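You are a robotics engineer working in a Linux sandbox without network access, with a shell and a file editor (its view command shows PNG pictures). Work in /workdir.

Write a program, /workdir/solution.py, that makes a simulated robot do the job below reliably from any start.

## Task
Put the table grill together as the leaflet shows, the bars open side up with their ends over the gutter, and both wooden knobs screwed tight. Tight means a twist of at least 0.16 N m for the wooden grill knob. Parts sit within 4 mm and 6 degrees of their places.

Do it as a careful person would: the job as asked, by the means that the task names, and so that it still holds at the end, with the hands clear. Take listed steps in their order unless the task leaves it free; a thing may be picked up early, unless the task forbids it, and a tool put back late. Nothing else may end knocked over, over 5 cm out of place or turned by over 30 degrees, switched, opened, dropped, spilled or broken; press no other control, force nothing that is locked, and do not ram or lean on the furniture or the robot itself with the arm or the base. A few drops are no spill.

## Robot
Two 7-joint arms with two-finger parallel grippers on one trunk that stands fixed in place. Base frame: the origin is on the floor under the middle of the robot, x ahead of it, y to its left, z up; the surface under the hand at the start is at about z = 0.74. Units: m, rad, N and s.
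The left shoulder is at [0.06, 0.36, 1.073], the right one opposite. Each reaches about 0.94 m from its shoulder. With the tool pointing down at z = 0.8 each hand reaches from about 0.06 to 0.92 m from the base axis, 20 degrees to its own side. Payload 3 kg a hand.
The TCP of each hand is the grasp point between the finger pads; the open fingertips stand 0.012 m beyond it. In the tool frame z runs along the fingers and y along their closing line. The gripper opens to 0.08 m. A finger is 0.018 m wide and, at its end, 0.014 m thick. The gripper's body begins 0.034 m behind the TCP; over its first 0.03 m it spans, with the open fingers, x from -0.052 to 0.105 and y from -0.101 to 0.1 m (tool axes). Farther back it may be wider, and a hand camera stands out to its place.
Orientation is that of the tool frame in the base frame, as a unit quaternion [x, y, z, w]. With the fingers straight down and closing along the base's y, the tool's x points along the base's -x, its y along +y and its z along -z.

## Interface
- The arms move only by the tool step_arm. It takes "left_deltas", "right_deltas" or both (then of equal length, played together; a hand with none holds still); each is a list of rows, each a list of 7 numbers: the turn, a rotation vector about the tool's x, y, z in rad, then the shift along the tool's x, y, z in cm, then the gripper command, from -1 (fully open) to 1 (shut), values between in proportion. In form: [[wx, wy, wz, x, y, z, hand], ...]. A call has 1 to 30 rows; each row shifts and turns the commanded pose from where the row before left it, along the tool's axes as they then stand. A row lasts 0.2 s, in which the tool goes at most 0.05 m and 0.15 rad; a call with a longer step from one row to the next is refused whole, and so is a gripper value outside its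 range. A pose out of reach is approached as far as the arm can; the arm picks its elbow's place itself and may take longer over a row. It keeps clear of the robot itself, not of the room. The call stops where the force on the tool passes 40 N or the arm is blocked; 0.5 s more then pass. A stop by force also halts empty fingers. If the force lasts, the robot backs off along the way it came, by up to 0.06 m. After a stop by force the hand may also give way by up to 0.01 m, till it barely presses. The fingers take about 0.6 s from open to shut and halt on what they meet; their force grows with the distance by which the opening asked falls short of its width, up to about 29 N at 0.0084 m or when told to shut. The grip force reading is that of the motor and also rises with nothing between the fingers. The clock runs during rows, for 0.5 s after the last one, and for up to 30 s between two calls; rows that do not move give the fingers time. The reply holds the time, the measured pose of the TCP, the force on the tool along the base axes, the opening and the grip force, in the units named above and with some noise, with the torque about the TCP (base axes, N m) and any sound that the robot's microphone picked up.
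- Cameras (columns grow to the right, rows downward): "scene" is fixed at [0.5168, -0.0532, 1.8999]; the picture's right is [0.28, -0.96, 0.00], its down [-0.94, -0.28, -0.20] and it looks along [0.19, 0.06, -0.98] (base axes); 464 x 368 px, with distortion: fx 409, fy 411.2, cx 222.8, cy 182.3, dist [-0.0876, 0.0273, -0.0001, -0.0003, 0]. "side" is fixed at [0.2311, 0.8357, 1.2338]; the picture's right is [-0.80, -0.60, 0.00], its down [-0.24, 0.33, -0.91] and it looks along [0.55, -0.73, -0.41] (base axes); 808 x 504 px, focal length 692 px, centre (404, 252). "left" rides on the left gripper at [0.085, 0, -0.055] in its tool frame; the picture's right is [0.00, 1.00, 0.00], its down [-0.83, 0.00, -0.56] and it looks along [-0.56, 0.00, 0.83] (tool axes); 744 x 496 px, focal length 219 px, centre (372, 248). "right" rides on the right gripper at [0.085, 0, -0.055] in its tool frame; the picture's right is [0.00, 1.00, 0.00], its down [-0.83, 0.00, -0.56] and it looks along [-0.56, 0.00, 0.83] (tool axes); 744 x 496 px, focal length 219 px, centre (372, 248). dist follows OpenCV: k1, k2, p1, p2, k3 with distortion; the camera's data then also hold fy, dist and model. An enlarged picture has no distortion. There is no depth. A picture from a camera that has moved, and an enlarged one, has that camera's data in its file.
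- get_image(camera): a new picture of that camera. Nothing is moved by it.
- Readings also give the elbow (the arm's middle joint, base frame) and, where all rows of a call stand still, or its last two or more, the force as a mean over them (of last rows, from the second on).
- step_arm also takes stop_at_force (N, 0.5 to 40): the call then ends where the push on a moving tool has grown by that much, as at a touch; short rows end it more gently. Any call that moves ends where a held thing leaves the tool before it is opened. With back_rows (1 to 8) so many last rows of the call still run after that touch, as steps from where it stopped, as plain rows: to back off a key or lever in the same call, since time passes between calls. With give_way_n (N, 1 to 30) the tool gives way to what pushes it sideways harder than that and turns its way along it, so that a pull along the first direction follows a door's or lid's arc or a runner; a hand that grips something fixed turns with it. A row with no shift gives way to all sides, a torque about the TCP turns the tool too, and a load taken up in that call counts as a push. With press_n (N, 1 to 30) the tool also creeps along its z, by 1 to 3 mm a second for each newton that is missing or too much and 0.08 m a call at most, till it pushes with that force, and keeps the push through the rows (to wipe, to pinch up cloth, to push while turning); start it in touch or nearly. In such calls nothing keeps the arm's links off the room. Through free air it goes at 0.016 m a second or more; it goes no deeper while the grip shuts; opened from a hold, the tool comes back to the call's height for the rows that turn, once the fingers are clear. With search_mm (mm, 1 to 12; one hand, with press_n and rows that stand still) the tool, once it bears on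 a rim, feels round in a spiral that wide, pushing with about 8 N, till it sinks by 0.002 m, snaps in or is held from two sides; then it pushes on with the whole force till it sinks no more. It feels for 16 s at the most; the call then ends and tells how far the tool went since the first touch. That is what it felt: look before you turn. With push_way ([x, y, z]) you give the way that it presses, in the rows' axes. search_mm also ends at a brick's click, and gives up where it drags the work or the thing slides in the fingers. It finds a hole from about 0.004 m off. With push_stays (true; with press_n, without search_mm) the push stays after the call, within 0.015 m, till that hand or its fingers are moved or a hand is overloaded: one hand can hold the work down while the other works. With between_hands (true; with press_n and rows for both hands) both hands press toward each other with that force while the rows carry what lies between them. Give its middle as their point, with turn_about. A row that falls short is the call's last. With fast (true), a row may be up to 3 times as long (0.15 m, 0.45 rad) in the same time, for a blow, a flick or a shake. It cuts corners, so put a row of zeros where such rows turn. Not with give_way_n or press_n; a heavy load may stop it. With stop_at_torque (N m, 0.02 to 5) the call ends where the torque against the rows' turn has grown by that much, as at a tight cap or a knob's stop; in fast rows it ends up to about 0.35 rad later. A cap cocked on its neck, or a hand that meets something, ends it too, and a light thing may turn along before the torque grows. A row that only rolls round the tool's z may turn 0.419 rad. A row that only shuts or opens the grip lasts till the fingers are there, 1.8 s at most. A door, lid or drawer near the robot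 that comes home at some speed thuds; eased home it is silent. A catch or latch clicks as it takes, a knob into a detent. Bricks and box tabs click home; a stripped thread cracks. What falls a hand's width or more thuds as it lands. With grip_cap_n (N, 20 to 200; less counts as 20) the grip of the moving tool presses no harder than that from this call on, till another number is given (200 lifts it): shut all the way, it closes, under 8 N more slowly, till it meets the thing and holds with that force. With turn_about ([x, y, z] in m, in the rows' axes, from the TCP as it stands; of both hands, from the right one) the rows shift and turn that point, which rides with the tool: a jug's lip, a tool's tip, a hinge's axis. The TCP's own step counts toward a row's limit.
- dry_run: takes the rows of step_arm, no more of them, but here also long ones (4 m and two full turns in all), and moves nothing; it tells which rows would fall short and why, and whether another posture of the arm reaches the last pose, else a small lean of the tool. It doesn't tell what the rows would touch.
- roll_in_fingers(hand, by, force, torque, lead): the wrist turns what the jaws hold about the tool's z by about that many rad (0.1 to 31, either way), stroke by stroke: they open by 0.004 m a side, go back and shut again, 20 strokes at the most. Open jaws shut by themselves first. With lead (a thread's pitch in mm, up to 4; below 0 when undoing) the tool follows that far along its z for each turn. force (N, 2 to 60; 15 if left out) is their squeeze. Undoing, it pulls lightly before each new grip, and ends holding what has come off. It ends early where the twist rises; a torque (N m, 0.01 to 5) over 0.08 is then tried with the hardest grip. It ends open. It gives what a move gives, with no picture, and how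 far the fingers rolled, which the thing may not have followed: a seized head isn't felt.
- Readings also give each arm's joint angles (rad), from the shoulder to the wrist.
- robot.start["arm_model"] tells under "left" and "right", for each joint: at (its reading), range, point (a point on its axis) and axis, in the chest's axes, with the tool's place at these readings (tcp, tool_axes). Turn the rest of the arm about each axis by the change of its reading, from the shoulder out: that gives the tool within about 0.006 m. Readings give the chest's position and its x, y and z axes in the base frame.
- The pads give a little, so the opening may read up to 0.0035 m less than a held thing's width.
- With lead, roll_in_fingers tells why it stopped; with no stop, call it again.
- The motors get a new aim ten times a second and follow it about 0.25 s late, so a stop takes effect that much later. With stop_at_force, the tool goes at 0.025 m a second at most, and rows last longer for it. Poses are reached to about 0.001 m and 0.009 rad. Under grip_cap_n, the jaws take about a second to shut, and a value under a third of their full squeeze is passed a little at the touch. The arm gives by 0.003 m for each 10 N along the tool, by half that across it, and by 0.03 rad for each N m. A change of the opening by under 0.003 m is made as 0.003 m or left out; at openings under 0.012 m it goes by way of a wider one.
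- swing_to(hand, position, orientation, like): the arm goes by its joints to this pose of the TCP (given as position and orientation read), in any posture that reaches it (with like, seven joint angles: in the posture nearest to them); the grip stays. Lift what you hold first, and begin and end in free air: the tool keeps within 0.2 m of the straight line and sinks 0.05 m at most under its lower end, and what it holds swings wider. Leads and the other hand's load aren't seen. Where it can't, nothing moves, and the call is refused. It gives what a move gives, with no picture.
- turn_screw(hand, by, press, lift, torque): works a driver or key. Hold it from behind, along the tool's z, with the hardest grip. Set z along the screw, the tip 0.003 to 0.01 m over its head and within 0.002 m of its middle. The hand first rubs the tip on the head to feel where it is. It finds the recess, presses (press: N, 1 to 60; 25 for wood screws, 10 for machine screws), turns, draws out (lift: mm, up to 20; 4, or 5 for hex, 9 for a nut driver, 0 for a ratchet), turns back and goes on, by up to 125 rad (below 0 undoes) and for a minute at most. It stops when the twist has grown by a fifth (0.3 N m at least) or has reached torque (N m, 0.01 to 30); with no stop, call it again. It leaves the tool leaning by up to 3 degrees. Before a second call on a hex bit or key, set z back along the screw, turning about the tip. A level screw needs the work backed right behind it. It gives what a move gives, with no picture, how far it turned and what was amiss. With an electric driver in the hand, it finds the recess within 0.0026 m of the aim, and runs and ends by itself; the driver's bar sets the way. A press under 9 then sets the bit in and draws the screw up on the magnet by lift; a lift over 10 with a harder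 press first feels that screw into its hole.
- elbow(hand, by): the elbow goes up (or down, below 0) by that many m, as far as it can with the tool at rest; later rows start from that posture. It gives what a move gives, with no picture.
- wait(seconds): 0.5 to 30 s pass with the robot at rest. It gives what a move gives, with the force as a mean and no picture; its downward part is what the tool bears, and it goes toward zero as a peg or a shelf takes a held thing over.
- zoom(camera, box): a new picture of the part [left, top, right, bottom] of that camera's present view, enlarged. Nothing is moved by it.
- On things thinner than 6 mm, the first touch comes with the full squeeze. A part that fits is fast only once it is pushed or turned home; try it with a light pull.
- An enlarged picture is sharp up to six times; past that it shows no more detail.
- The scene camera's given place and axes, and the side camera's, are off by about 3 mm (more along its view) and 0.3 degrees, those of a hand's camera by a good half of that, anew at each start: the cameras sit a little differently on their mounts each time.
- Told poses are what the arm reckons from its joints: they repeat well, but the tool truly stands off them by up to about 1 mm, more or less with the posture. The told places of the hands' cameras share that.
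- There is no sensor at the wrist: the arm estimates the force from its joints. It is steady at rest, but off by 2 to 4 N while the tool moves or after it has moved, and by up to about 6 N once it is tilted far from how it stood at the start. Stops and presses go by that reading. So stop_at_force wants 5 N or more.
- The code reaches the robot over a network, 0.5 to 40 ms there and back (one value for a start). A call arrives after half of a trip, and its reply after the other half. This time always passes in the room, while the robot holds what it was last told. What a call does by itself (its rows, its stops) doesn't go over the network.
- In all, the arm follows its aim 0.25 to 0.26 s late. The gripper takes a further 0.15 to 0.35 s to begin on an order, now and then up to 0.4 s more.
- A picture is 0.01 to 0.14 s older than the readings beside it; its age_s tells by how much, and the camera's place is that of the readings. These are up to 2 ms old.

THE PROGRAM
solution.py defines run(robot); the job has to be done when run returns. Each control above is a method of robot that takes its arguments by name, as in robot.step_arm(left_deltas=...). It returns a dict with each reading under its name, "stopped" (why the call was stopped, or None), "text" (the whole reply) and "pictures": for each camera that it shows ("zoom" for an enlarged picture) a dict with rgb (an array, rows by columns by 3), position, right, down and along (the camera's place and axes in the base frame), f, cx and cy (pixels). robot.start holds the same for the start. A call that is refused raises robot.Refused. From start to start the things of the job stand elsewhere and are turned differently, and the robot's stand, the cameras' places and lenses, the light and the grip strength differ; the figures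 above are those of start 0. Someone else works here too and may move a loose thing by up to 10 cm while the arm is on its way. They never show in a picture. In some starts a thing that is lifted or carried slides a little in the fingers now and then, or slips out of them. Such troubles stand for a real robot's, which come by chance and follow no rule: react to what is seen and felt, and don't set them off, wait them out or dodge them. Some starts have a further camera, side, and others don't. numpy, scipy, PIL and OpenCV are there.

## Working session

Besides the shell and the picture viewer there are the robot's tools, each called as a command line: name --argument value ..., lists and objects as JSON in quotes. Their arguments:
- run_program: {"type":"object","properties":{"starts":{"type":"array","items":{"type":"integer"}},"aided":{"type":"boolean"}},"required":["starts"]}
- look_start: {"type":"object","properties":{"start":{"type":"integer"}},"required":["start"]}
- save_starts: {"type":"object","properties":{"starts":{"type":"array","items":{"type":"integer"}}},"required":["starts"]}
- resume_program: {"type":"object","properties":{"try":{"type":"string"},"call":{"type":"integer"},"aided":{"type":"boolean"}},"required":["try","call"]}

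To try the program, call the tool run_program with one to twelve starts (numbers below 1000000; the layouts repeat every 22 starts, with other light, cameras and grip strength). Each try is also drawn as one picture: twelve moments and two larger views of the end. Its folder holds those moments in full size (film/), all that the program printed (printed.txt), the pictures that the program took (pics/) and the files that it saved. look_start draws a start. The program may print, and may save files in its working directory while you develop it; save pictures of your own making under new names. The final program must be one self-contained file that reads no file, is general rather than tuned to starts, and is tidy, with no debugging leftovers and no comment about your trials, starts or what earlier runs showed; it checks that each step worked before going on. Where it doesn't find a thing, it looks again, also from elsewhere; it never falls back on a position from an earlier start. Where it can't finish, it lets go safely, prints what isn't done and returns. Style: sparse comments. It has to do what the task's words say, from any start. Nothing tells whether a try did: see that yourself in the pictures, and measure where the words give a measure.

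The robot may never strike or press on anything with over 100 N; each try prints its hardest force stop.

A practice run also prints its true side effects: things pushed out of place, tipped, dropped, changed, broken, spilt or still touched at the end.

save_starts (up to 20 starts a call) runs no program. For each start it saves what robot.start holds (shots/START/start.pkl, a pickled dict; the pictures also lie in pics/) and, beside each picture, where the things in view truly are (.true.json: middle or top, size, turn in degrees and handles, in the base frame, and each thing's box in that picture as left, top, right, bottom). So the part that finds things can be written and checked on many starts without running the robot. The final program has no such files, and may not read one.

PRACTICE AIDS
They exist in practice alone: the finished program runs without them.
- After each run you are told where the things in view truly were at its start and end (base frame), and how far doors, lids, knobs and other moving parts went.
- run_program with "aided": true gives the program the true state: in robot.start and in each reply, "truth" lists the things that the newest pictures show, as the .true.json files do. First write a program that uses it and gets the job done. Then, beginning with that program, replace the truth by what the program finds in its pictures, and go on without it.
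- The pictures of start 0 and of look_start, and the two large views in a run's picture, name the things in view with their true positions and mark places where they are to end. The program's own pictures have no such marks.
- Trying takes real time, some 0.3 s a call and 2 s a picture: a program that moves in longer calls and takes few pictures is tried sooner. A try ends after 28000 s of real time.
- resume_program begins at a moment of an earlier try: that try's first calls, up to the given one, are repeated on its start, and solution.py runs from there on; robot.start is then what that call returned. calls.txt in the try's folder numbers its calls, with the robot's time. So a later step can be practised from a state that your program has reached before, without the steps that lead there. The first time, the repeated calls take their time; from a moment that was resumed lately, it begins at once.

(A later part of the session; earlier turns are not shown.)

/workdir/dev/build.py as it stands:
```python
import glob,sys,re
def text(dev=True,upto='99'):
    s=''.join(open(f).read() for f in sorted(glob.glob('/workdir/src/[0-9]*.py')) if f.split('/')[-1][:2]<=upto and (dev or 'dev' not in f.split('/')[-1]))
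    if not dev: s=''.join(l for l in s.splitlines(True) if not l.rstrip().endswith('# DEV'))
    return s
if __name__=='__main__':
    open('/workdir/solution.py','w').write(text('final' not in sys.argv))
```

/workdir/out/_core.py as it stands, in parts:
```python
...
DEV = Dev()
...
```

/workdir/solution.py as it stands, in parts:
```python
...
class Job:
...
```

View /workdir/dev/m.png

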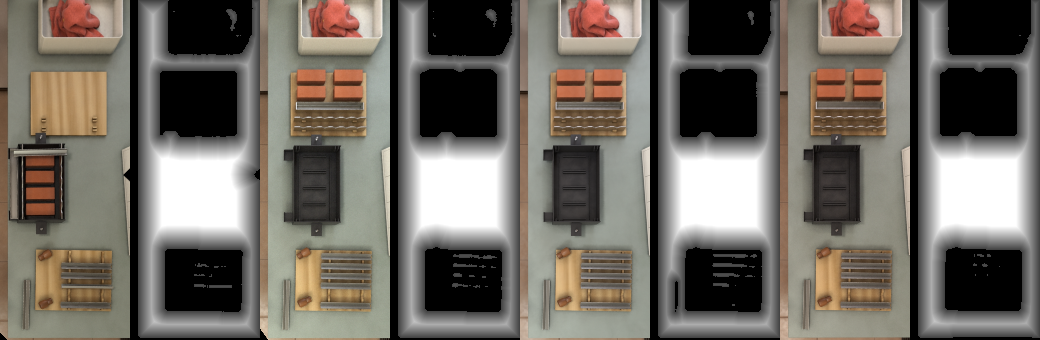

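run_program --starts '[165,166,167,168,169,170,171,172,173,174,175]'

```text
start 165: the program ran to its end; ended at 1138 s after 611 calls; force stops 0; side effects: none; picture: runs/047_start165/film.png
truly, at the start (base frame, m): table grill body middle [0.74, -0.181, 0.781], turned -1.0 degrees; grill bar middle [0.763, 0.344, 0.766], turned -84.0 degrees; grill bar middle [0.767, 0.306, 0.766], turned -84.0 degrees; grill bar middle [0.772, 0.268, 0.766], turned -84.0 degrees; grill bar middle [0.776, 0.231, 0.766], turned -84.0 degrees; grill bar middle [0.78, 0.193, 0.766], turned -84.0 degrees; grill bar middle [0.784, 0.155, 0.766], turned -84.0 degrees; notched bearer middle [0.75, -0.356, 0.766], turned 1.0 degrees; notched bearer middle [0.751, -0.393, 0.766], turned 1.0 degrees; grease gutter middle [0.752, -0.441, 0.762], turned 1.0 degrees; fire brick middle [0.681, -0.497, 0.763], turned -89.0 degrees; fire brick middle [0.683, -0.561, 0.763], turned -89.0 degrees; fire brick middle [0.825, -0.493, 0.763], turned -89.0 degrees; fire brick middle [0.827, -0.557, 0.763], turned -89.0 degrees; wooden grill knob middle [0.623, 0.235, 0.767], turned 137.0 degrees; wooden grill knob middle [0.627, 0.183, 0.777], turned -174.0 degrees
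truly, at the end (base frame, m): table grill body middle [0.613, -0.059, 0.781], turned -90.0 degrees; grill bar middle [0.623, 0.003, 0.828], turned -90.0 degrees; grill bar middle [0.623, 0.046, 0.828], turned -90.0 degrees; grill bar middle [0.623, -0.039, 0.828], turned 90.0 degrees; grill bar middle [0.624, -0.081, 0.828], turned 90.0 degrees; grill bar middle [0.625, -0.123, 0.828], turned 90.0 degrees; grill bar middle [0.626, -0.164, 0.828], turned -90.0 degrees; notched bearer middle [0.559, -0.06, 0.811], turned 90.0 degrees; notched bearer middle [0.703, -0.059, 0.817], turned 90.0 degrees; grease gutter middle [0.527, -0.059, 0.797], turned 90.0 degrees; fire brick middle [0.631, -0.152, 0.772], turned -90.0 degrees; fire brick middle [0.631, -0.09, 0.772], turned -90.0 degrees; fire brick middle [0.629, 0.034, 0.772], turned -90.0 degrees; fire brick middle [0.629, -0.028, 0.772], turned -90.0 degrees; wooden grill knob middle [0.63, 0.114, 0.828], turned -159.0 degrees; wooden grill knob middle [0.631, -0.232, 0.828], turned 155.0 degrees
Setback: stopped in row 5 (left hand): the held thing left the tool; the commanded pose is now the measured one

start 166: the program ran to its end; ended at 1204 s after 640 calls; force stops 0; side effects: none; picture: runs/047_start166/film.png
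truly, at the start (base frame, m): table grill body middle [0.738, 0.041, 0.781], turned -1.0 degrees; grill bar middle [0.796, 0.442, 0.766], turned -102.0 degrees; grill bar middle [0.788, 0.405, 0.766], turned -102.0 degrees; grill bar middle [0.78, 0.368, 0.766], turned -102.0 degrees; grill bar middle [0.772, 0.331, 0.766], turned -102.0 degrees; grill bar middle [0.764, 0.293, 0.766], turned -102.0 degrees; grill bar middle [0.756, 0.256, 0.766], turned -102.0 degrees; notched bearer middle [0.726, -0.257, 0.766], turned 0.0 degrees; notched bearer middle [0.727, -0.294, 0.766], turned 0.0 degrees; grease gutter middle [0.727, -0.342, 0.762], turned 0.0 degrees; fire brick middle [0.655, -0.396, 0.763], turned -90.0 degrees; fire brick middle [0.656, -0.46, 0.763], turned -90.0 degrees; fire brick middle [0.799, -0.395, 0.763], turned -90.0 degrees; fire brick middle [0.8, -0.459, 0.763], turned -90.0 degrees; wooden grill knob middle [0.58, 0.439, 0.76], turned 108.0 degrees; wooden grill knob middle [0.608, 0.181, 0.756], turned 92.0 degrees
truly, at the end (base frame, m): table grill body middle [0.603, -0.048, 0.781], turned -89.0 degrees; grill bar middle [0.611, 0.057, 0.828], turned -89.0 degrees; grill bar middle [0.613, 0.015, 0.828], turned 91.0 degrees; grill bar middle [0.614, -0.027, 0.828], turned 91.0 degrees; grill bar middle [0.614, -0.069, 0.828], turned 91.0 degrees; grill bar middle [0.614, -0.111, 0.828], turned 91.0 degrees; grill bar middle [0.616, -0.153, 0.828], turned -89.0 degrees; notched bearer middle [0.692, -0.047, 0.817], turned 91.0 degrees; notched bearer middle [0.548, -0.049, 0.811], turned 91.0 degrees; grease gutter middle [0.517, -0.048, 0.797], turned 91.0 degrees; fire brick middle [0.621, -0.14, 0.772], turned -89.0 degrees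; fire brick middle [0.62, -0.08, 0.772], turned -89.0 degrees; fire brick middle [0.618, 0.049, 0.772], turned -89.0 degrees; fire brick middle [0.619, -0.015, 0.772], turned -89.0 degrees; wooden grill knob middle [0.622, -0.22, 0.828], turned 46.0 degrees; wooden grill knob middle [0.619, 0.126, 0.828], turned 24.0 degrees
Setback: stopped in row 5 (left hand): the held thing left the tool; the commanded pose is now the measured one

start 167: the program ran to its end; ended at 1160 s after 602 calls; force stops 0; side effects: none; picture: runs/047_start167/film.png
truly, at the start (base frame, m): table grill body middle [0.76, -0.064, 0.781], turned -94.0 degrees; grill bar middle [0.845, 0.38, 0.766], turned -90.0 degrees; grill bar middle [0.845, 0.342, 0.766], turned -90.0 degrees; grill bar middle [0.845, 0.304, 0.766], turned -90.0 degrees; grill bar middle [0.845, 0.266, 0.766], turned -90.0 degrees; grill bar middle [0.845, 0.228, 0.766], turned -90.0 degrees; grill bar middle [0.845, 0.19, 0.766], turned -90.0 degrees; notched bearer middle [0.8, -0.305, 0.766], turned 0.0 degrees; notched bearer middle [0.8, -0.342, 0.766], turned 0.0 degrees; grease gutter middle [0.8, -0.39, 0.762], turned 0.0 degrees; fire brick middle [0.728, -0.444, 0.763], turned -90.0 degrees; fire brick middle [0.728, -0.508, 0.763], turned -90.0 degrees; fire brick middle [0.872, -0.444, 0.763], turned -90.0 degrees; fire brick middle [0.872, -0.508, 0.763], turned -90.0 degrees; wooden grill knob middle [0.699, 0.285, 0.767], turned 102.0 degrees; wooden grill knob middle [0.668, 0.209, 0.767], turned 143.0 degrees
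truly, at the end (base frame, m): table grill body middle [0.664, -0.032, 0.781], turned -90.0 degrees; grill bar middle [0.674, 0.031, 0.828], turned -90.0 degrees; grill bar middle [0.675, 0.073, 0.828], turned -90.0 degrees; grill bar middle [0.675, -0.011, 0.828], turned 90.0 degrees; grill bar middle [0.675, -0.053, 0.828], turned 90.0 degrees; grill bar middle [0.676, -0.095, 0.828], turned 90.0 degrees; grill bar middle [0.674, -0.137, 0.828], turned -90.0 degrees; notched bearer middle [0.753, -0.032, 0.817], turned 90.0 degrees; notched bearer middle [0.609, -0.032, 0.811], turned 90.0 degrees; grease gutter middle [0.578, -0.032, 0.797], turned 90.0 degrees; fire brick middle [0.68, -0.127, 0.772], turned -90.0 degrees; fire brick middle [0.68, -0.064, 0.772], turned -90.0 degrees; fire brick middle [0.681, 0.064, 0.772], turned -90.0 degrees; fire brick middle [0.682, 0.0, 0.772], turned -90.0 degrees; wooden grill knob middle [0.682, -0.205, 0.828], turned -132.0 degrees; wooden grill knob middle [0.681, 0.141, 0.828], turned -111.0 degrees
Setback: stopped in row 5 (right hand): the held thing left the tool; the commanded pose is now the measured one

start 168: the program ran to its end; ended at 1787 s after 954 calls; force stops 0; side effects: none; picture: runs/047_start168/film.png
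truly, at the start (base frame, m): table grill body middle [0.77, 0.033, 0.781], turned 178.0 degrees; grill bar middle [0.833, 0.484, 0.766], turned -87.0 degrees; grill bar middle [0.835, 0.446, 0.766], turned -87.0 degrees; grill bar middle [0.837, 0.408, 0.766], turned -87.0 degrees; grill bar middle [0.839, 0.37, 0.766], turned -87.0 degrees; grill bar middle [0.841, 0.332, 0.766], turned -87.0 degrees; grill bar middle [0.844, 0.294, 0.766], turned -87.0 degrees; notched bearer middle [0.8, -0.205, 0.766], turned 0.0 degrees; notched bearer middle [0.8, -0.242, 0.766], turned 0.0 degrees; grease gutter middle [0.8, -0.29, 0.762], turned 0.0 degrees; fire brick middle [0.728, -0.344, 0.763], turned -90.0 degrees; fire brick middle [0.728, -0.408, 0.763], turned -90.0 degrees; fire brick middle [0.872, -0.344, 0.763], turned -90.0 degrees; fire brick middle [0.872, -0.408, 0.763], turned -90.0 degrees; wooden grill knob middle [0.641, 0.475, 0.767], turned 28.0 degrees; wooden grill knob middle [0.694, 0.209, 0.756], turned -86.0 degrees
truly, at the end (base frame, m): table grill body middle [0.665, 0.001, 0.781], turned -92.0 degrees; grill bar middle [0.679, 0.063, 0.828], turned -92.0 degrees; grill bar middle [0.676, 0.022, 0.828], turned 88.0 degrees; grill bar middle [0.674, -0.021, 0.828], turned 88.0 degrees; grill bar middle [0.68, 0.105, 0.828], turned -92.0 degrees; grill bar middle [0.674, -0.063, 0.828], turned 88.0 degrees; grill bar middle [0.673, -0.104, 0.828], turned -92.0 degrees; notched bearer middle [0.61, 0.002, 0.811], turned 88.0 degrees; notched bearer middle [0.754, -0.002, 0.817], turned 88.0 degrees; grease gutter middle [0.579, 0.005, 0.797], turned 88.0 degrees; fire brick middle [0.679, -0.095, 0.772], turned -92.0 degrees; fire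 brick middle [0.68, -0.032, 0.772], turned -92.0 degrees; fire brick middle [0.685, 0.097, 0.772], turned -92.0 degrees; fire brick middle [0.683, 0.032, 0.772], turned -92.0 degrees; wooden grill knob middle [0.676, -0.172, 0.828], turned -148.0 degrees; wooden grill knob middle [0.688, 0.174, 0.828], turned -176.0 degrees
Setback: stopped in row 5 (right hand): the held thing left the tool; the commanded pose is now the measured one
Setback: stopped in row 5 (right hand): the held thing left the tool; the commanded pose is now the measured one
Setback: stopped in row 5 (left hand): the held thing left the tool; the commanded pose is now the measured one
Setback: stopped in row 5 (left hand): the held thing left the tool; the commanded pose is now the measured one
Setback: the fingers did not get round the bar
Setback: no bar is in sight
Setback: the fingers did not get round the bar
Setback: the knob is not where it was

start 169: the program ran to its end; ended at 1249 s after 657 calls; force stops 0; side effects: none; picture: runs/047_start169/film.png
truly, at the start (base frame, m): table grill body middle [0.734, 0.052, 0.781], turned -90.0 degrees; grill bar middle [0.795, 0.48, 0.766], turned -90.0 degrees; grill bar middle [0.795, 0.442, 0.766], turned -90.0 degrees; grill bar middle [0.795, 0.404, 0.766], turned -90.0 degrees; grill bar middle [0.795, 0.366, 0.766], turned -90.0 degrees; grill bar middle [0.795, 0.328, 0.766], turned -90.0 degrees; grill bar middle [0.795, 0.29, 0.766], turned -90.0 degrees; notched bearer middle [0.75, -0.205, 0.766], turned 0.0 degrees; notched bearer middle [0.75, -0.242, 0.766], turned 0.0 degrees; grease gutter middle [0.75, -0.29, 0.762], turned 0.0 degrees; fire brick middle [0.678, -0.344, 0.763], turned -90.0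 degrees; fire brick middle [0.678, -0.408, 0.763], turned -90.0 degrees; fire brick middle [0.822, -0.344, 0.763], turned -90.0 degrees; fire brick middle [0.822, -0.408, 0.763], turned -90.0 degrees; wooden grill knob middle [0.613, 0.439, 0.767], turned 44.0 degrees; wooden grill knob middle [0.613, 0.322, 0.767], turned -102.0 degrees
truly, at the end (base frame, m): table grill body middle [0.625, 0.031, 0.781], turned -90.0 degrees; grill bar middle [0.635, 0.093, 0.828], turned -90.0 degrees; grill bar middle [0.635, 0.135, 0.828], turned -90.0 degrees; grill bar middle [0.634, 0.051, 0.828], turned 90.0 degrees; grill bar middle [0.635, 0.009, 0.828], turned 90.0 degrees; grill bar middle [0.636, -0.033, 0.828], turned 90.0 degrees; grill bar middle [0.635, -0.075, 0.828], turned -90.0 degrees; notched bearer middle [0.57, 0.03, 0.811], turned 90.0 degrees; notched bearer middle [0.714, 0.03, 0.817], turned 90.0 degrees; grease gutter middle [0.539, 0.031, 0.797], turned 90.0 degrees; fire brick middle [0.641, -0.063, 0.772], turned -90.0 degrees; fire brick middle [0.642, -0.002, 0.772], turned -90.0 degrees; fire brick middle [0.642, 0.126, 0.772], turned -90.0 degrees; fire brick middle [0.641, 0.062, 0.772], turned -90.0 degrees; wooden grill knob middle [0.642, -0.142, 0.828], turned 179.0 degrees; wooden grill knob middle [0.642, 0.204, 0.828], turned 60.0 degrees

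start 170: the program ran to its end; ended at 1251 s after 633 calls; force stops 0; side effects: none; picture: runs/047_start170/film.png
truly, at the start (base frame, m): table grill body middle [0.712, -0.117, 0.781], turned -92.0 degrees; grill bar middle [0.805, 0.342, 0.766], turned -89.0 degrees; grill bar middle [0.806, 0.304, 0.766], turned -89.0 degrees; grill bar middle [0.806, 0.266, 0.766], turned -89.0 degrees; grill bar middle [0.807, 0.228, 0.766], turned -89.0 degrees; grill bar middle [0.808, 0.19, 0.766], turned -89.0 degrees; grill bar middle [0.808, 0.152, 0.766], turned -89.0 degrees; notched bearer middle [0.75, -0.355, 0.766], turned 0.0 degrees; notched bearer middle [0.75, -0.392, 0.766], turned 0.0 degrees; grease gutter middle [0.75, -0.44, 0.762], turned 0.0 degrees; fire brick middle [0.678, -0.494, 0.763], turned -90.0 degrees; fire brick middle [0.678, -0.558, 0.763], turned -90.0 degrees; fire brick middle [0.896, -0.263, 0.752], turned -161.0 degrees; fire brick middle [0.822, -0.558, 0.763], turned -90.0 degrees; wooden grill knob middle [0.546, 0.222, 0.756], turned 48.0 degrees; wooden grill knob middle [0.631, 0.137, 0.767], turned 61.0 degrees
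truly, at the end (base frame, m): table grill body middle [0.614, -0.071, 0.781], turned -90.0 degrees; grill bar middle [0.625, 0.034, 0.828], turned -90.0 degrees; grill bar middle [0.624, -0.008, 0.828], turned 90.0 degrees; grill bar middle [0.625, -0.05, 0.828], turned 90.0 degrees; grill bar middle [0.625, -0.092, 0.828], turned 90.0 degrees; grill bar middle [0.626, -0.134, 0.828], turned 90.0 degrees; grill bar middle [0.625, -0.176, 0.828], turned -90.0 degrees; notched bearer middle [0.703, -0.071, 0.817], turned 90.0 degrees; notched bearer middle [0.559, -0.071, 0.811], turned 90.0 degrees; grease gutter middle [0.527, -0.071, 0.797], turned 90.0 degrees; fire brick middle [0.63, -0.166, 0.772], turned -90.0 degrees; fire brick middle [0.63, 0.023, 0.772], turned -90.0 degrees; fire brick middle [0.63, -0.04, 0.772], turned -90.0 degrees; fire brick middle [0.63, -0.102, 0.772], turned -90.0 degrees; wooden grill knob middle [0.631, -0.244, 0.828], turned 127.0 degrees; wooden grill knob middle [0.632, 0.102, 0.828], turned -116.0 degrees

start 171: the program ran to its end; ended at 1047 s after 546 calls; force stops 0; side effects: none; picture: runs/047_start171/film.png
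truly, at the start (base frame, m): table grill body middle [0.733, -0.007, 0.781], turned -93.0 degrees; grill bar middle [0.845, 0.43, 0.766], turned -90.0 degrees; grill bar middle [0.845, 0.392, 0.766], turned -90.0 degrees; grill bar middle [0.845, 0.354, 0.766], turned -90.0 degrees; grill bar middle [0.845, 0.316, 0.766], turned -90.0 degrees; grill bar middle [0.845, 0.278, 0.766], turned -90.0 degrees; grill bar middle [0.845, 0.24, 0.766], turned -90.0 degrees; notched bearer middle [0.8, -0.255, 0.766], turned 0.0 degrees; notched bearer middle [0.8, -0.292, 0.766], turned 0.0 degrees; grease gutter middle [0.8, -0.34, 0.762], turned 0.0 degrees; fire brick middle [0.728, -0.394, 0.763], turned -90.0 degrees; fire brick middle [0.641, -0.457, 0.762], turned -86.0 degrees; fire brick middle [0.872, -0.394, 0.763], turned -90.0 degrees; fire brick middle [0.872, -0.458, 0.763], turned -90.0 degrees; wooden grill knob middle [0.685, 0.361, 0.767], turned 23.0 degrees; wooden grill knob middle [0.691, 0.25, 0.767], turned -53.0 degrees
truly, at the end (base frame, m): table grill body middle [0.665, -0.02, 0.781], turned -90.0 degrees; grill bar middle [0.677, 0.042, 0.828], turned -90.0 degrees; grill bar middle [0.676, 0.084, 0.828], turned -90.0 degrees; grill bar middle [0.676, 0.0, 0.828], turned 90.0 degrees; grill bar middle [0.677, -0.042, 0.828], turned 90.0 degrees; grill bar middle [0.676, -0.084, 0.828], turned 90.0 degrees; grill bar middle [0.676, -0.126, 0.828], turned -90.0 degrees; notched bearer middle [0.754, -0.021, 0.817], turned 90.0 degrees; notched bearer middle [0.61, -0.021, 0.811], turned 90.0 degrees; grease gutter middle [0.58, -0.019, 0.797], turned 90.0 degrees; fire brick middle [0.683, -0.116, 0.772], turned -90.0 degrees; fire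 brick middle [0.683, -0.052, 0.772], turned -90.0 degrees; fire brick middle [0.682, 0.073, 0.772], turned -90.0 degrees; fire brick middle [0.682, 0.012, 0.772], turned -90.0 degrees; wooden grill knob middle [0.683, 0.153, 0.828], turned 120.0 degrees; wooden grill knob middle [0.682, -0.193, 0.828], turned -123.0 degrees

start 172: the program ran to its end; ended at 1106 s after 592 calls; force stops 0; side effects: none; picture: runs/047_start172/film.png
truly, at the start (base frame, m): table grill body middle [0.771, -0.02, 0.781], turned -93.0 degrees; grill bar middle [0.866, 0.43, 0.766], turned -95.0 degrees; grill bar middle [0.863, 0.392, 0.766], turned -95.0 degrees; grill bar middle [0.86, 0.354, 0.766], turned -95.0 degrees; grill bar middle [0.857, 0.317, 0.766], turned -95.0 degrees; grill bar middle [0.854, 0.279, 0.766], turned -95.0 degrees; grill bar middle [0.851, 0.241, 0.766], turned -95.0 degrees; notched bearer middle [0.8, -0.255, 0.766], turned 0.0 degrees; notched bearer middle [0.8, -0.292, 0.766], turned 0.0 degrees; grease gutter middle [0.8, -0.34, 0.762], turned 0.0 degrees; fire brick middle [0.728, -0.394, 0.763], turned -90.0 degrees; fire brick middle [0.728, -0.458, 0.763], turned -90.0 degrees; fire brick middle [0.872, -0.394, 0.763], turned -90.0 degrees; fire brick middle [0.872, -0.458, 0.763], turned -90.0 degrees; wooden grill knob middle [0.696, 0.418, 0.767], turned -19.0 degrees; wooden grill knob middle [0.665, 0.264, 0.767], turned 37.0 degrees
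truly, at the end (base frame, m): table grill body middle [0.665, -0.021, 0.781], turned -90.0 degrees; grill bar middle [0.675, 0.084, 0.828], turned -90.0 degrees; grill bar middle [0.677, 0.042, 0.828], turned 90.0 degrees; grill bar middle [0.677, 0.0, 0.828], turned 90.0 degrees; grill bar middle [0.677, -0.042, 0.828], turned 90.0 degrees; grill bar middle [0.678, -0.084, 0.828], turned 90.0 degrees; grill bar middle [0.677, -0.126, 0.828], turned -90.0 degrees; notched bearer middle [0.755, -0.021, 0.817], turned 90.0 degrees; notched bearer middle [0.61, -0.021, 0.811], turned 90.0 degrees; grease gutter middle [0.58, -0.021, 0.797], turned 90.0 degrees; fire brick middle [0.682, -0.117, 0.772], turned -90.0 degrees; fire brick middle [0.682, -0.053, 0.772], turned -90.0 degrees; fire brick middle [0.682, 0.075, 0.772], turned -90.0 degrees; fire brick middle [0.681, 0.011, 0.772], turned -90.0 degrees; wooden grill knob middle [0.683, -0.194, 0.828], turned -128.0 degrees; wooden grill knob middle [0.682, 0.152, 0.828], turned 120.0 degrees

start 173: the program ran to its end; ended at 1245 s after 704 calls; force stops 0; side effects: none; picture: runs/047_start173/film.png
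truly, at the start (base frame, m): table grill body middle [0.738, 0.088, 0.781], turned -94.0 degrees; grill bar middle [0.795, 0.53, 0.766], turned -90.0 degrees; grill bar middle [0.795, 0.492, 0.766], turned -90.0 degrees; grill bar middle [0.795, 0.454, 0.766], turned -90.0 degrees; grill bar middle [0.795, 0.416, 0.766], turned -90.0 degrees; grill bar middle [0.795, 0.378, 0.766], turned -90.0 degrees; grill bar middle [0.795, 0.34, 0.766], turned -90.0 degrees; notched bearer middle [0.747, -0.155, 0.766], turned -2.0 degrees; notched bearer middle [0.745, -0.192, 0.766], turned -2.0 degrees; grease gutter middle [0.743, -0.24, 0.762], turned -2.0 degrees; fire brick middle [0.67, -0.291, 0.763], turned -92.0 degrees; fire brick middle [0.667, -0.355, 0.763], turned -92.0 degrees; fire brick middle [0.813, -0.297, 0.763], turned -92.0 degrees; fire brick middle [0.811, -0.36, 0.763], turned -92.0 degrees; wooden grill knob middle [0.562, 0.473, 0.756], turned 110.0 degrees; wooden grill knob middle [0.65, 0.364, 0.767], turned 115.0 degrees
truly, at the end (base frame, m): table grill body middle [0.616, 0.072, 0.781], turned -90.0 degrees; grill bar middle [0.626, 0.134, 0.828], turned -90.0 degrees; grill bar middle [0.626, 0.176, 0.828], turned -90.0 degrees; grill bar middle [0.626, 0.092, 0.828], turned 90.0 degrees; grill bar middle [0.626, 0.05, 0.828], turned 90.0 degrees; grill bar middle [0.627, 0.008, 0.828], turned 90.0 degrees; grill bar middle [0.624, -0.034, 0.828], turned -90.0 degrees; notched bearer middle [0.561, 0.071, 0.811], turned 90.0 degrees; notched bearer middle [0.704, 0.07, 0.817], turned 90.0 degrees; grease gutter middle [0.53, 0.073, 0.797], turned 90.0 degrees; fire brick middle [0.632, -0.024, 0.772], turned -90.0 degrees; fire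 brick middle [0.631, 0.04, 0.772], turned -90.0 degrees; fire brick middle [0.633, 0.165, 0.772], turned -90.0 degrees; fire brick middle [0.632, 0.103, 0.772], turned -90.0 degrees; wooden grill knob middle [0.634, 0.245, 0.828], turned -86.0 degrees; wooden grill knob middle [0.632, -0.101, 0.828], turned 162.0 degrees
Setback: stopped in row 5 (right hand): the held thing left the tool; the commanded pose is now the measured one
Setback: stopped in row 4 (left hand): the held thing left the tool; the commanded pose is now the measured one
Setback: stopped in row 12 (left hand): the held thing left the tool; the commanded pose is now the measured one

start 174: the program ran to its end; ended at 1897 s after 900 calls; force stops 0; side effects: none; picture: runs/047_start174/film.png
truly, at the start (base frame, m): table grill body middle [0.735, -0.054, 0.781], turned -85.0 degrees; grill bar middle [0.795, 0.38, 0.766], turned -90.0 degrees; grill bar middle [0.795, 0.342, 0.766], turned -90.0 degrees; grill bar middle [0.568, 0.315, 0.748], turned 4.0 degrees; grill bar middle [0.795, 0.266, 0.766], turned -90.0 degrees; grill bar middle [0.795, 0.228, 0.766], turned -90.0 degrees; grill bar middle [0.795, 0.19, 0.766], turned -90.0 degrees; notched bearer middle [0.742, -0.312, 0.766], turned 0.0 degrees; notched bearer middle [0.742, -0.349, 0.766], turned 0.0 degrees; grease gutter middle [0.852, -0.38, 0.762], turned -179.0 degrees; fire brick middle [0.67, -0.451, 0.763], turned -90.0 degrees; fire brick middle [0.67, -0.515, 0.763], turned -90.0 degrees; fire brick middle [0.814, -0.451, 0.763], turned -90.0 degrees; fire brick middle [0.814, -0.515, 0.763], turned -90.0 degrees; wooden grill knob middle [0.657, 0.311, 0.767], turned -30.0 degrees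; wooden grill knob middle [0.645, 0.196, 0.767], turned 6.0 degrees
truly, at the end (base frame, m): table grill body middle [0.624, -0.05, 0.781], turned -90.0 degrees; grill bar middle [0.633, -0.03, 0.828], turned -90.0 degrees; grill bar middle [0.636, -0.072, 0.828], turned 90.0 degrees; grill bar middle [0.634, 0.012, 0.828], turned -90.0 degrees; grill bar middle [0.664, -0.041, 0.792], turned -166.0 degrees; grill bar middle [0.634, -0.156, 0.828], turned -90.0 degrees; grill bar middle [0.633, -0.114, 0.828], turned -90.0 degrees; notched bearer middle [0.713, -0.051, 0.817], turned 90.0 degrees; notched bearer middle [0.569, -0.051, 0.811], turned 90.0 degrees; grease gutter middle [0.538, -0.049, 0.797], turned -90.0 degrees; fire brick middle [0.641, -0.146, 0.772], turned -90.0 degrees; fire brick middle [0.642, -0.083, 0.772], turned -90.0 degrees; fire brick middle [0.642, 0.046, 0.772], turned -90.0 degrees; fire brick middle [0.641, -0.019, 0.772], turned -90.0 degrees; wooden grill knob middle [0.653, 0.306, 0.767], turned -120.0 degrees; wooden grill knob middle [0.646, 0.184, 0.767], turned -84.0 degrees
Setback: stopped in row 19 (left hand): the held thing left the tool; the commanded pose is now the measured one
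Setback: no bar can be taken
Setback: no bar can be taken
Setback: no bar is in sight
Setback: no bar is in sight
Setback: no bar is in sight
Setback: no bar is in sight
Setback: no bar can be taken
Setback: no bar is in sight
Setback: no bar can be taken
Setback: no bar is in sight
Not done: 1 x bar, 2 x knob

start 175: the program ran to its end; ended at 1306 s after 693 calls; force stops 0; side effects: none; picture: runs/047_start175/film.png
truly, at the start (base frame, m): table grill body middle [0.746, -0.063, 0.781], turned -42.0 degrees; grill bar middle [0.813, 0.39, 0.766], turned -86.0 degrees; grill bar middle [0.816, 0.352, 0.766], turned -86.0 degrees; grill bar middle [0.819, 0.314, 0.766], turned -86.0 degrees; grill bar middle [0.822, 0.276, 0.766], turned -86.0 degrees; grill bar middle [0.825, 0.238, 0.766], turned -86.0 degrees; grill bar middle [0.827, 0.2, 0.766], turned -86.0 degrees; notched bearer middle [0.8, -0.305, 0.766], turned 0.0 degrees; notched bearer middle [0.8, -0.342, 0.766], turned 0.0 degrees; grease gutter middle [0.8, -0.39, 0.762], turned 0.0 degrees; fire brick middle [0.728, -0.444, 0.763], turned -90.0 degrees; fire brick middle [0.728, -0.508, 0.763], turned -90.0 degrees; fire brick middle [0.872, -0.444, 0.763], turned -90.0 degrees; fire brick middle [0.872, -0.508, 0.763], turned -90.0 degrees; wooden grill knob middle [0.635, 0.288, 0.767], turned -171.0 degrees; wooden grill knob middle [0.65, 0.18, 0.767], turned 178.0 degrees
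truly, at the end (base frame, m): table grill body middle [0.663, -0.019, 0.781], turned -90.0 degrees; grill bar middle [0.673, 0.001, 0.828], turned -90.0 degrees; grill bar middle [0.672, 0.043, 0.828], turned -90.0 degrees; grill bar middle [0.673, 0.085, 0.828], turned 90.0 degrees; grill bar middle [0.673, -0.041, 0.828], turned 90.0 degrees; grill bar middle [0.674, -0.082, 0.828], turned 90.0 degrees; grill bar middle [0.674, -0.124, 0.828], turned -90.0 degrees; notched bearer middle [0.752, -0.019, 0.817], turned 90.0 degrees; notched bearer middle [0.608, -0.02, 0.811], turned 90.0 degrees; grease gutter middle [0.577, -0.019, 0.797], turned 90.0 degrees; fire brick middle [0.681, -0.113, 0.772], turned -90.0 degrees; fire brick middle [0.681, -0.052, 0.772], turned -90.0 degrees; fire brick middle [0.679, 0.077, 0.772], turned -90.0 degrees; fire brick middle [0.68, 0.013, 0.772], turned -89.0 degrees; wooden grill knob middle [0.681, -0.192, 0.828], turned 155.0 degrees; wooden grill knob middle [0.679, 0.154, 0.828], turned -17.0 degrees
Setback: stopped in row 6 (left hand): the held thing left the tool; the commanded pose is now the measured one
Setback: the fingers did not get round the bar
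```

View /workdir/runs/047_start174/film.png

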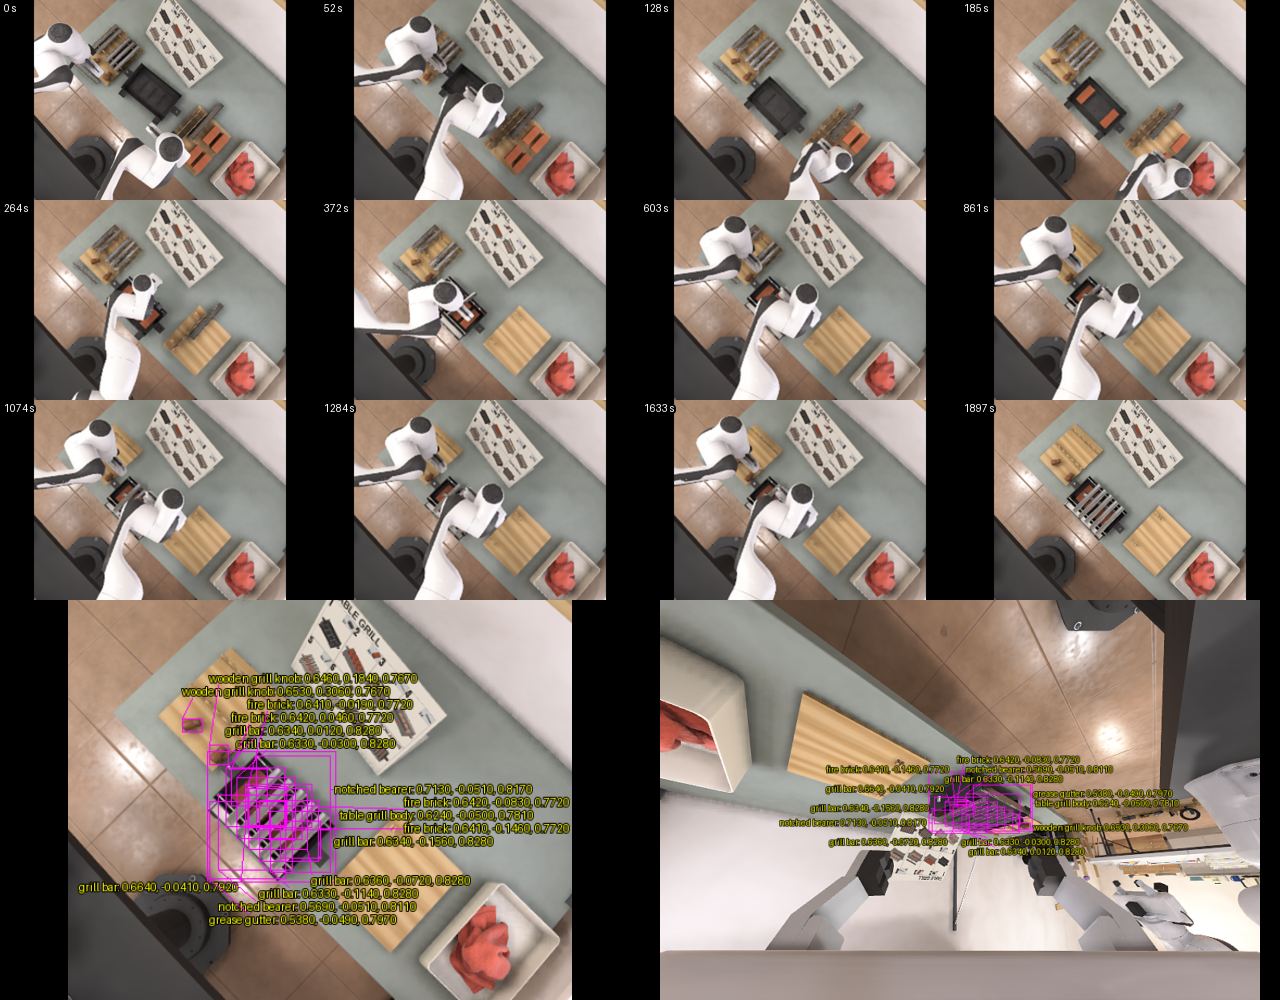

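```bash
cd /workdir; cat runs/047_start174/printed.txt | head -30; awk '$4!="zoom"' runs/047_start174/calls.txt | awk '$2>640 && $2<1000' | tr '\n' ';' | cut -c1-5000; ls runs/047_start174/pics | wc -l; ls runs/047_start174/film; du -sh runs; df -h /workdir | tail -1
```

```text
Setback: stopped in row 19 (left hand): the held thing left the tool; the commanded pose is now the measured one
Setback: no bar can be taken
Setback: no bar can be taken
Setback: no bar is in sight
Setback: no bar is in sight
Setback: no bar is in sight
Setback: no bar is in sight
Setback: no bar can be taken
Setback: no bar is in sight
Setback: no bar can be taken
Setback: no bar is in sight
Not done: 1 x bar, 2 x knob
362 645.2 s swing_to;363 646.1 s step_arm;364 646.2 s dry_run;365 649.3 s step_arm;367 650.9 s step_arm;369 652.3 s step_arm;370 654.6 s step_arm;371 655.6 s step_arm;372 657.1 s step_arm;373 657.1 s dry_run;374 662.4 s step_arm;378 664.4 s step_arm;379 669.5 s step_arm;383 671.7 s step_arm;384 673.4 s step_arm;388 674.9 s dry_run;389 679.3 s step_arm;391 680.9 s step_arm;393 682.3 s step_arm;394 684.6 s step_arm;395 685.7 s step_arm;396 687.3 s step_arm;397 687.3 s dry_run;398 692.0 s step_arm;402 694.0 s step_arm;403 699.1 s step_arm;407 701.0 s step_arm;408 702.7 s step_arm;412 704.2 s dry_run;413 709.1 s step_arm;415 710.8 s step_arm;417 712.2 s step_arm;418 714.5 s step_arm;419 715.7 s step_arm;420 717.2 s step_arm;421 717.2 s dry_run;422 723.8 s step_arm;423 726.3 s step_arm;427 728.2 s step_arm;428 729.1 s step_arm;429 734.2 s step_arm;433 736.2 s step_arm;434 737.9 s step_arm;438 739.1 s dry_run;439 745.8 s step_arm;440 747.9 s step_arm;442 749.5 s step_arm;444 750.8 s step_arm;445 753.2 s step_arm;446 754.3 s step_arm;447 755.8 s step_arm;448 755.8 s dry_run;449 761.6 s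 step_arm;453 763.6 s step_arm;454 768.7 s step_arm;458 770.6 s step_arm;459 772.4 s step_arm;463 773.5 s dry_run;464 778.8 s step_arm;466 780.4 s step_arm;468 781.8 s step_arm;469 784.2 s step_arm;470 785.1 s step_arm;471 786.6 s step_arm;472 786.6 s dry_run;473 792.1 s step_arm;477 794.1 s step_arm;478 799.2 s step_arm;482 801.5 s step_arm;483 803.2 s step_arm;487 807.1 s step_arm;488 808.6 s step_arm;489 809.3 s step_arm;490 810.6 s step_arm;491 814.4 s swing_to;492 815.4 s step_arm;503 819.4 s swing_to;504 819.4 s dry_run;505 821.0 s step_arm;507 824.5 s swing_to;508 824.5 s dry_run;509 825.7 s step_arm;511 825.7 s dry_run;512 828.2 s step_arm;514 828.3 s dry_run;515 830.8 s step_arm;535 933.6 s step_arm;536 935.1 s step_arm;537 936.6 s step_arm;538 937.3 s step_arm;539 940.8 s swing_to;540 941.7 s step_arm;541 945.2 s swing_to;542 946.1 s step_arm;553 950.0 s swing_to;554 950.1 s dry_run;555 951.2 s step_arm;557 954.6 s swing_to;558 954.6 s dry_run;559 955.8 s step_arm;561 955.8 s dry_run;562 958.3 s step_arm;564 958.4 s dry_run;565 960.9 s step_arm;
998
00_0s.png
01_52s.png
02_128s.png
03_185s.png
04_264s.png
05_372s.png
06_603s.png
07_861s.png
08_1074s.png
09_1284s.png
10_1633s.png
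11_1897s.png
25G	runs
/dev/vda        252G   26G   56G  33% /
```

```bash
cd /workdir; awk '$4!="zoom"' runs/047_start174/calls.txt | awk '$2>360 && $2<650' | tr '\n' ';' | cut -c1-5000; ls runs/047_start174/pics | sed -n '330,345p'
```

```text
257 360.3 s step_arm;258 361.8 s step_arm;259 361.9 s dry_run;260 366.1 s step_arm;261 366.8 s step_arm;262 368.2 s step_arm;263 369.8 s step_arm;264 370.5 s step_arm;265 372.0 s step_arm;266 376.0 s swing_to;267 376.9 s step_arm;278 380.9 s swing_to;279 380.9 s dry_run;280 382.9 s step_arm;282 386.3 s swing_to;283 386.3 s dry_run;284 387.9 s step_arm;286 388.0 s dry_run;287 390.5 s step_arm;289 390.6 s dry_run;290 393.1 s step_arm;308 514.3 s step_arm;309 515.8 s step_arm;310 517.3 s step_arm;311 518.1 s step_arm;312 521.5 s swing_to;313 522.4 s step_arm;314 526.0 s swing_to;315 526.9 s step_arm;326 530.9 s swing_to;327 530.9 s dry_run;328 532.0 s step_arm;330 535.5 s swing_to;331 535.5 s dry_run;332 536.6 s step_arm;334 536.7 s dry_run;335 539.2 s step_arm;337 539.3 s dry_run;338 541.8 s step_arm;362 645.2 s swing_to;363 646.1 s step_arm;364 646.2 s dry_run;365 649.3 s step_arm;
385_zoom.png
386_zoom.json
386_zoom.png
387_zoom.json
387_zoom.png
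388_zoom.json
388_zoom.png
389_zoom.json
389_zoom.png
390_zoom.json
390_zoom.png
391_zoom.json
391_zoom.png
393_zoom.json
393_zoom.png
394_zoom.json
```

```bash
cd /workdir/dev; cat > tail_stop.py <<'EOF'


class Done(BaseException): pass
_fill = Job.fill
def _stop(self, slot):
    if DEV.calls > LIMIT: raise Done()
    _fill(self, slot)
Job.fill = _stop
_run2 = run
def run(robot):
    try: _run2(robot)
    except Done: pass
EOF
python3 build.py; cat tail_resume.py tail_stop.py >> ../solution.py; echo "LIMIT = 100" >> ../solution.py
```

```text
(no output)
```

resume_program --try "047_start174" --call 265 --aided true

```text
start 174: the program ran to its end; ended at 574 s after 111 calls; force stops 0; side effects: none; picture: runs/048_start174/film.png
truly, at the start (base frame, m): table grill body middle [0.735, -0.054, 0.781], turned -85.0 degrees; grill bar middle [0.795, 0.38, 0.766], turned -90.0 degrees; grill bar middle [0.795, 0.342, 0.766], turned -90.0 degrees; grill bar middle [0.568, 0.315, 0.748], turned 4.0 degrees; grill bar middle [0.795, 0.266, 0.766], turned -90.0 degrees; grill bar middle [0.795, 0.228, 0.766], turned -90.0 degrees; grill bar middle [0.795, 0.19, 0.766], turned -90.0 degrees; notched bearer middle [0.742, -0.312, 0.766], turned 0.0 degrees; notched bearer middle [0.742, -0.349, 0.766], turned 0.0 degrees; grease gutter middle [0.852, -0.38, 0.762], turned -179.0 degrees; fire brick middle [0.67, -0.451, 0.763], turned -90.0 degrees; fire brick middle [0.67, -0.515, 0.763], turned -90.0 degrees; fire brick middle [0.814, -0.451, 0.763], turned -90.0 degrees; fire brick middle [0.814, -0.515, 0.763], turned -90.0 degrees; wooden grill knob middle [0.657, 0.311, 0.767], turned -30.0 degrees; wooden grill knob middle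 [0.645, 0.196, 0.767], turned 6.0 degrees
truly, at the end (base frame, m): table grill body middle [0.624, -0.05, 0.781], turned -90.0 degrees; grill bar middle [0.795, 0.38, 0.766], turned -90.0 degrees; grill bar middle [0.795, 0.342, 0.766], turned -90.0 degrees; grill bar middle [0.568, 0.315, 0.748], turned 4.0 degrees; grill bar middle [0.664, -0.038, 0.815], turned -123.0 degrees; grill bar middle [0.635, -0.113, 0.828], turned -90.0 degrees; grill bar middle [0.634, -0.155, 0.828], turned -91.0 degrees; notched bearer middle [0.713, -0.051, 0.817], turned 90.0 degrees; notched bearer middle [0.569, -0.05, 0.811], turned 90.0 degrees; grease gutter middle [0.538, -0.049, 0.797], turned -90.0 degrees; fire brick middle [0.641, -0.146, 0.772], turned -90.0 degrees; fire brick middle [0.642, -0.083, 0.772], turned -90.0 degrees; fire brick middle [0.642, 0.046, 0.772], turned -90.0 degrees; fire brick middle [0.641, -0.019, 0.772], turned -90.0 degrees; wooden grill knob middle [0.653, 0.306, 0.767], turned -120.0 degrees; wooden grill knob middle [0.646, 0.184, 0.767], turned -84.0 degrees
```

```bash
cd /workdir; cut -c1-250 runs/048_start174/log.txt | grep -v "review" | head -50; ls runs/048_start174; ls runs/047_start174/pics | grep png | sed -n '120,165p' | tr '\n' ' '
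```

```text
[3 379s]    swung left (0.57 0.16) [ -42.8  -51.6   19.6  170.9   51.9   61.7 -101.2]
[5 380s] pads left 0.62 [-0.3 -0.8  1. ]
[6 382s]    swung right (0.10 0.06) [ -42.9  -51.6   19.5  170.9   51.9   61.7 -101.5]
[8 384s] pads right 0.66 [-0.4 -0.5  1. ]
[8 384s] resumed 7
[19 388s]    swung left (0.33 0.17) [ 2.9 35.5  0.1 72.7  0.5 83.8  2.9]
[23 393s]    swung right (0.88 0.24) [ 2.5 35.5 -1.  72.7  0.9 83.9  1.6]
[32 399s] survey body [640.8 -50.2 740.2] yaw -90.1 pitch 0.0 roll 0.0 m 0.00 err[-0.7 -0.2  0.2] 0
[34 399s]   weighed bar [944.4 -85.8 752.8] yaw 81.9 pitch 1.3 roll 3.6 m 0.26 err[277.4 -25.8 -67.2] 58 0.41 -> bar [948.3 -85.4 738.7] yaw 81.5 pitch 0.0 roll 30.1 m 0.22 err[281.3 -25.4 -81.3] 58 0.37
[36 399s]   weighed bar [523.9 -87.7 760.6] yaw 90.1 pitch 0.2 roll 1.4 m 0.30 err[-143.1  -27.7  -59.4] 66 0.40 -> bar [523.1 -86.6 762.6] yaw 90.4 pitch -1.4 roll -96.4 m 0.19 err[-143.9  -26.6  -57.4] 66 0.29
[38 399s]   weighed bar [942.4 -85.7 753.3] yaw 84.1 pitch 3.2 roll 87.7 m 0.30 err[275.4 -25.7 -66.7] 60 0.45 -> bar [948.  -85.3 738.3] yaw 81.6 pitch 0.1 roll 31.9 m 0.22 err[281.  -25.3 -81.7] 58 0.37
[40 399s]   weighed bar [ 727.9 -619.4  747.9] yaw 0.4 pitch 0.6 roll -176.7 m 0.26 err[  60.9 -559.4  -72.1] 24 0.40 -> bar [ 728.  -619.4  747.1] yaw 0.3 pitch 0.4 roll -172.7 m 0.25 err[  61.  -559.4  -72.9] 24 0.39
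[42 399s]   weighed bar [944.7 -86.2 752.2] yaw 82.4 pitch 1.9 roll 4.1 m 0.24 err[277.7 -26.2 -67.8] 58 0.39 -> bar [948.1 -85.3 738.6] yaw 81.5 pitch -0.0 roll 31.0 m 0.22 err[281.1 -25.3 -81.4] 57 0.37
[44 399s]   weighed bar [940.8 -86.5 769.1] yaw 81.7 pitch 0.9 roll 60.1 m 0.29 err[273.8 -26.5 -50.9] 58 0.44 -> bar [946.4 -86.2 758.2] yaw 81.4 pitch -0.1 roll -169.2 m 0.25 err[279.4 -26.2 -61.8] 57 0.40
[46 399s]   weighed bar [930.6 -78.2 806.9] yaw 81.9 pitch 1.7 roll 36.9 m 0.29 err[263.6 -18.2 -13.1] 58 0.44 -> bar [929.1 -86.8 819.5] yaw 82.5 pitch 3.9 roll 21.8 m 0.23 err[262.1 -26.8  -0.5] 59 0.38
[48 399s]   weighed bar [ 727.4 -607.7  814.2] yaw 0.1 pitch 0.2 roll 69.2 m 0.28 err[  60.4 -547.7   -5.8] 24 0.43 -> bar [ 727.4 -604.7  818.3] yaw 0.1 pitch 0.0 roll 62.0 m 0.28 err[  60.4 -544.7   -1.7] 24 0.43
[50 399s]   weighed bar [927.4 -87.1 821.2] yaw 82.5 pitch 4.0 roll 59.2 m 0.32 err[260.4 -27.1   1.2] 59 0.47 -> bar [926.2 -87.1 828. ] yaw 83.7 pitch 3.0 roll 6.5 m 0.19 err[259.2 -27.1   8. ] 60 0.34
[52 399s]   weighed bar [585.  -92.3 852.6] yaw -90.0 pitch 0.7 roll 99.2 m 0.35 err[-82.  -32.3  32.6] 66 0.44 -> bar [581.7 -92.3 849.4] yaw -90.1 pitch 1.4 roll 16.9 m 0.20 err[-85.3 -32.3  29.4] 66 0.30
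[52 399s]   parts (4 2 1 5 2)
[52 399s] == fill bar [105.   -6.4  87.4]
[52 399s] plan 2.04 left [794.8 190.  767.6] [ 0.  10.9 13.6] [-0.  0. -1.]
[53 513s]    swung right (0.37 0.13) [ -42.9  -51.5   19.6  170.8   51.9   61.7 -101.4]
[57 517s]   seen bar [795.4 189.6 766.3] yaw -180.0 pitch 0.7 roll 0.7 m 0.50 err[ 0.4 -0.4  0.3] 1
[59 519s]   seen bar [795.6 189.5 766.2] yaw -180.0 pitch 0.5 roll 0.6 m 0.51 err[ 0.6 -0.5  0.2] 1
[61 522s]   down 0.27 [0.2 0.7 0.3] [1.1 1.  0.7] 8.80
[62 523s]   shut 2.40 40.10 [0.5 0.6 1.1]
[68 530s]    body [640.4 -49.4 740. ] yaw -89.9 pitch 0.0 roll 0.0 m 0.30 err[-1.1  0.6  0. ] 0
[68 530s]   held bar [ 635.9 -156.5  862.1] yaw 179.7 pitch -4.5 roll -1.7 m 0.47 err[-0.1 -0.5  1.1] 4 slid [ 0.  -0.7 -1.  -1.5 -2.1  0.3]
[70 537s]   lowered (0 0) 2.26 [ 0.9 -1.7  2.3] [0.1 0.3 4. ]
[73 537s]    body [640.3 -49.5 740.2] yaw -89.9 pitch 0.0 roll 0.0 m 0.31 err[-1.2  0.5  0.2] 0
[73 537s]   held bar [ 635.  -155.7  829.6] yaw 179.9 pitch -2.8 roll -1.4 m 0.44 err[-0.   0.3  0.6] 3 slid [ 0.1  0.1  0.1 -1.2 -0.2  0.1]
[73 537s]   before 0.29
[78 541s]    body [640.5 -49.5 740.1] yaw -89.9 pitch 0.0 roll 0.0 m 0.30 err[-1.   0.5  0.1] 0
[78 541s]   left bar [ 634.1 -154.9  828.3] yaw 178.8 pitch -2.7 roll -1.4 m 0.39 err[0.1 0.1 0.3] 3 miss (0.85 1.48) [ 0.  -0.3  0.8]
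[78 541s] == fill bar [63.  -6.4 87.4]
[78 541s] plan 1.95 left [795.4 227.9 765.5] [-0.  10.9 13.6] [ 0.  0. -1.]
[81 547s]   seen bar [795.4 227.6 765. ] yaw 0.0 pitch 0.0 roll -0.3 m 0.48 err[ 0.4 -0.4 -1. ] 0
[83 549s]   seen bar [795.4 227.7 765.7] yaw 0.0 pitch -0.2 roll -0.5 m 0.51 err[ 0.4 -0.3 -0.3] 0
[85 553s]   down 0.05 [ 0.5 -0.4  0.1] [-0.7  0.9  1.6] 8.80
[86 554s]   shut 2.80 39.90 [-1.1  1.1  4. ]
[92 561s]    body [640.8 -49.6 740.1] yaw -89.9 pitch -0.0 roll 0.1 m 0.33 err[-0.7  0.4  0.1] 0
[92 561s]   held bar [ 634.5 -111.4  863.5] yaw 0.3 pitch 2.4 roll 3.8 m 0.48 err[0.5 0.6 0.5] 2 slid [ 0.1  1.  -0.6 -4.2 -0.1 -0.2]
[96 563s]    body [640.8 -49.5 740.1] yaw -90.0 pitch -0.0 roll 0.1 m 0.33 err[-0.7  0.5  0.1] 0
[96 563s]   held bar [ 634.9 -112.5  862. ] yaw 0.0 pitch 2.6 roll -0.3 m 0.46 err[-0.1  0.5  0. ] 3 slid [ 0.   0.  -0.   0.4 -0.   0. ]
[98 570s]   lowered (0 0) 0.66 [ 1.2 -0.4  0.7] [0.  1.4 2.6]
[101 570s]    body [641.  -49.7 740.3] yaw -90.0 pitch -0.0 roll 0.1 m 0.35 err[-0.5  0.3  0.3] 0
[101 570s]   held bar [ 635.7 -112.9  828.2] yaw -0.3 pitch 2.2 roll 0.1 m 0.48 err[0.7 0.1 0.2] 2 slid [-0.2  0.  -0.  -0.   0.1  0.1]
[101 570s]   before -0.08
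[106 574s]    body [640.9 -49.6 740.1] yaw -90.0 pitch -0.0 roll 0.1 m 0.32 err[-0.6  0.4  0.1] 0
[106 574s]   left bar [ 635.2 -113.1  827.8] yaw -0.3 pitch 2.4 roll -0.6 m 0.45 err[ 0.2 -0.1 -0.2] 2 miss (1.04 0.48) [ 0.9 -0.5  0.2]
calls.txt
d052_survey.jpg
d052_survey.pkl
d059_pick.jpg
d059_pick.pkl
d068_held.jpg
d068_held.pkl
d073_held.jpg
d073_held.pkl
d078_left.jpg
d078_left.pkl
d083_pick.jpg
d083_pick.pkl
d092_held.jpg
d092_held.pkl
d096_held.jpg
d096_held.pkl
d101_held.jpg
d101_held.pkl
d106_left.jpg
d106_left.pkl
film
film.png
log.txt
pics
printed.txt
room.png
solution.py
305_zoom.png 306_zoom.png 307_zoom.png 308_zoom.png 309_zoom.png 313_zoom.png 317_zoom.png 320_zoom.png 324_zoom.png 325_zoom.png 327_zoom.png 328_zoom.png 329_zoom.png 330_zoom.png 331_zoom.png 332_zoom.png 334_zoom.png 335_zoom.png 336_zoom.png 337_zoom.png 339_zoom.png 340_zoom.png 341_zoom.png 342_zoom.png 343_zoom.png 353_zoom.png 354_zoom.png 355_zoom.png 356_zoom.png 357_zoom.png 358_zoom.png 359_zoom.png 360_zoom.png 361_zoom.png 362_zoom.png 366_zoom.png 370_zoom.png 373_zoom.png 377_zoom.png 378_zoom.png 380_zoom.png 381_zoom.png 382_zoom.png 383_zoom.png 384_zoom.png 385_zoom.png 
```

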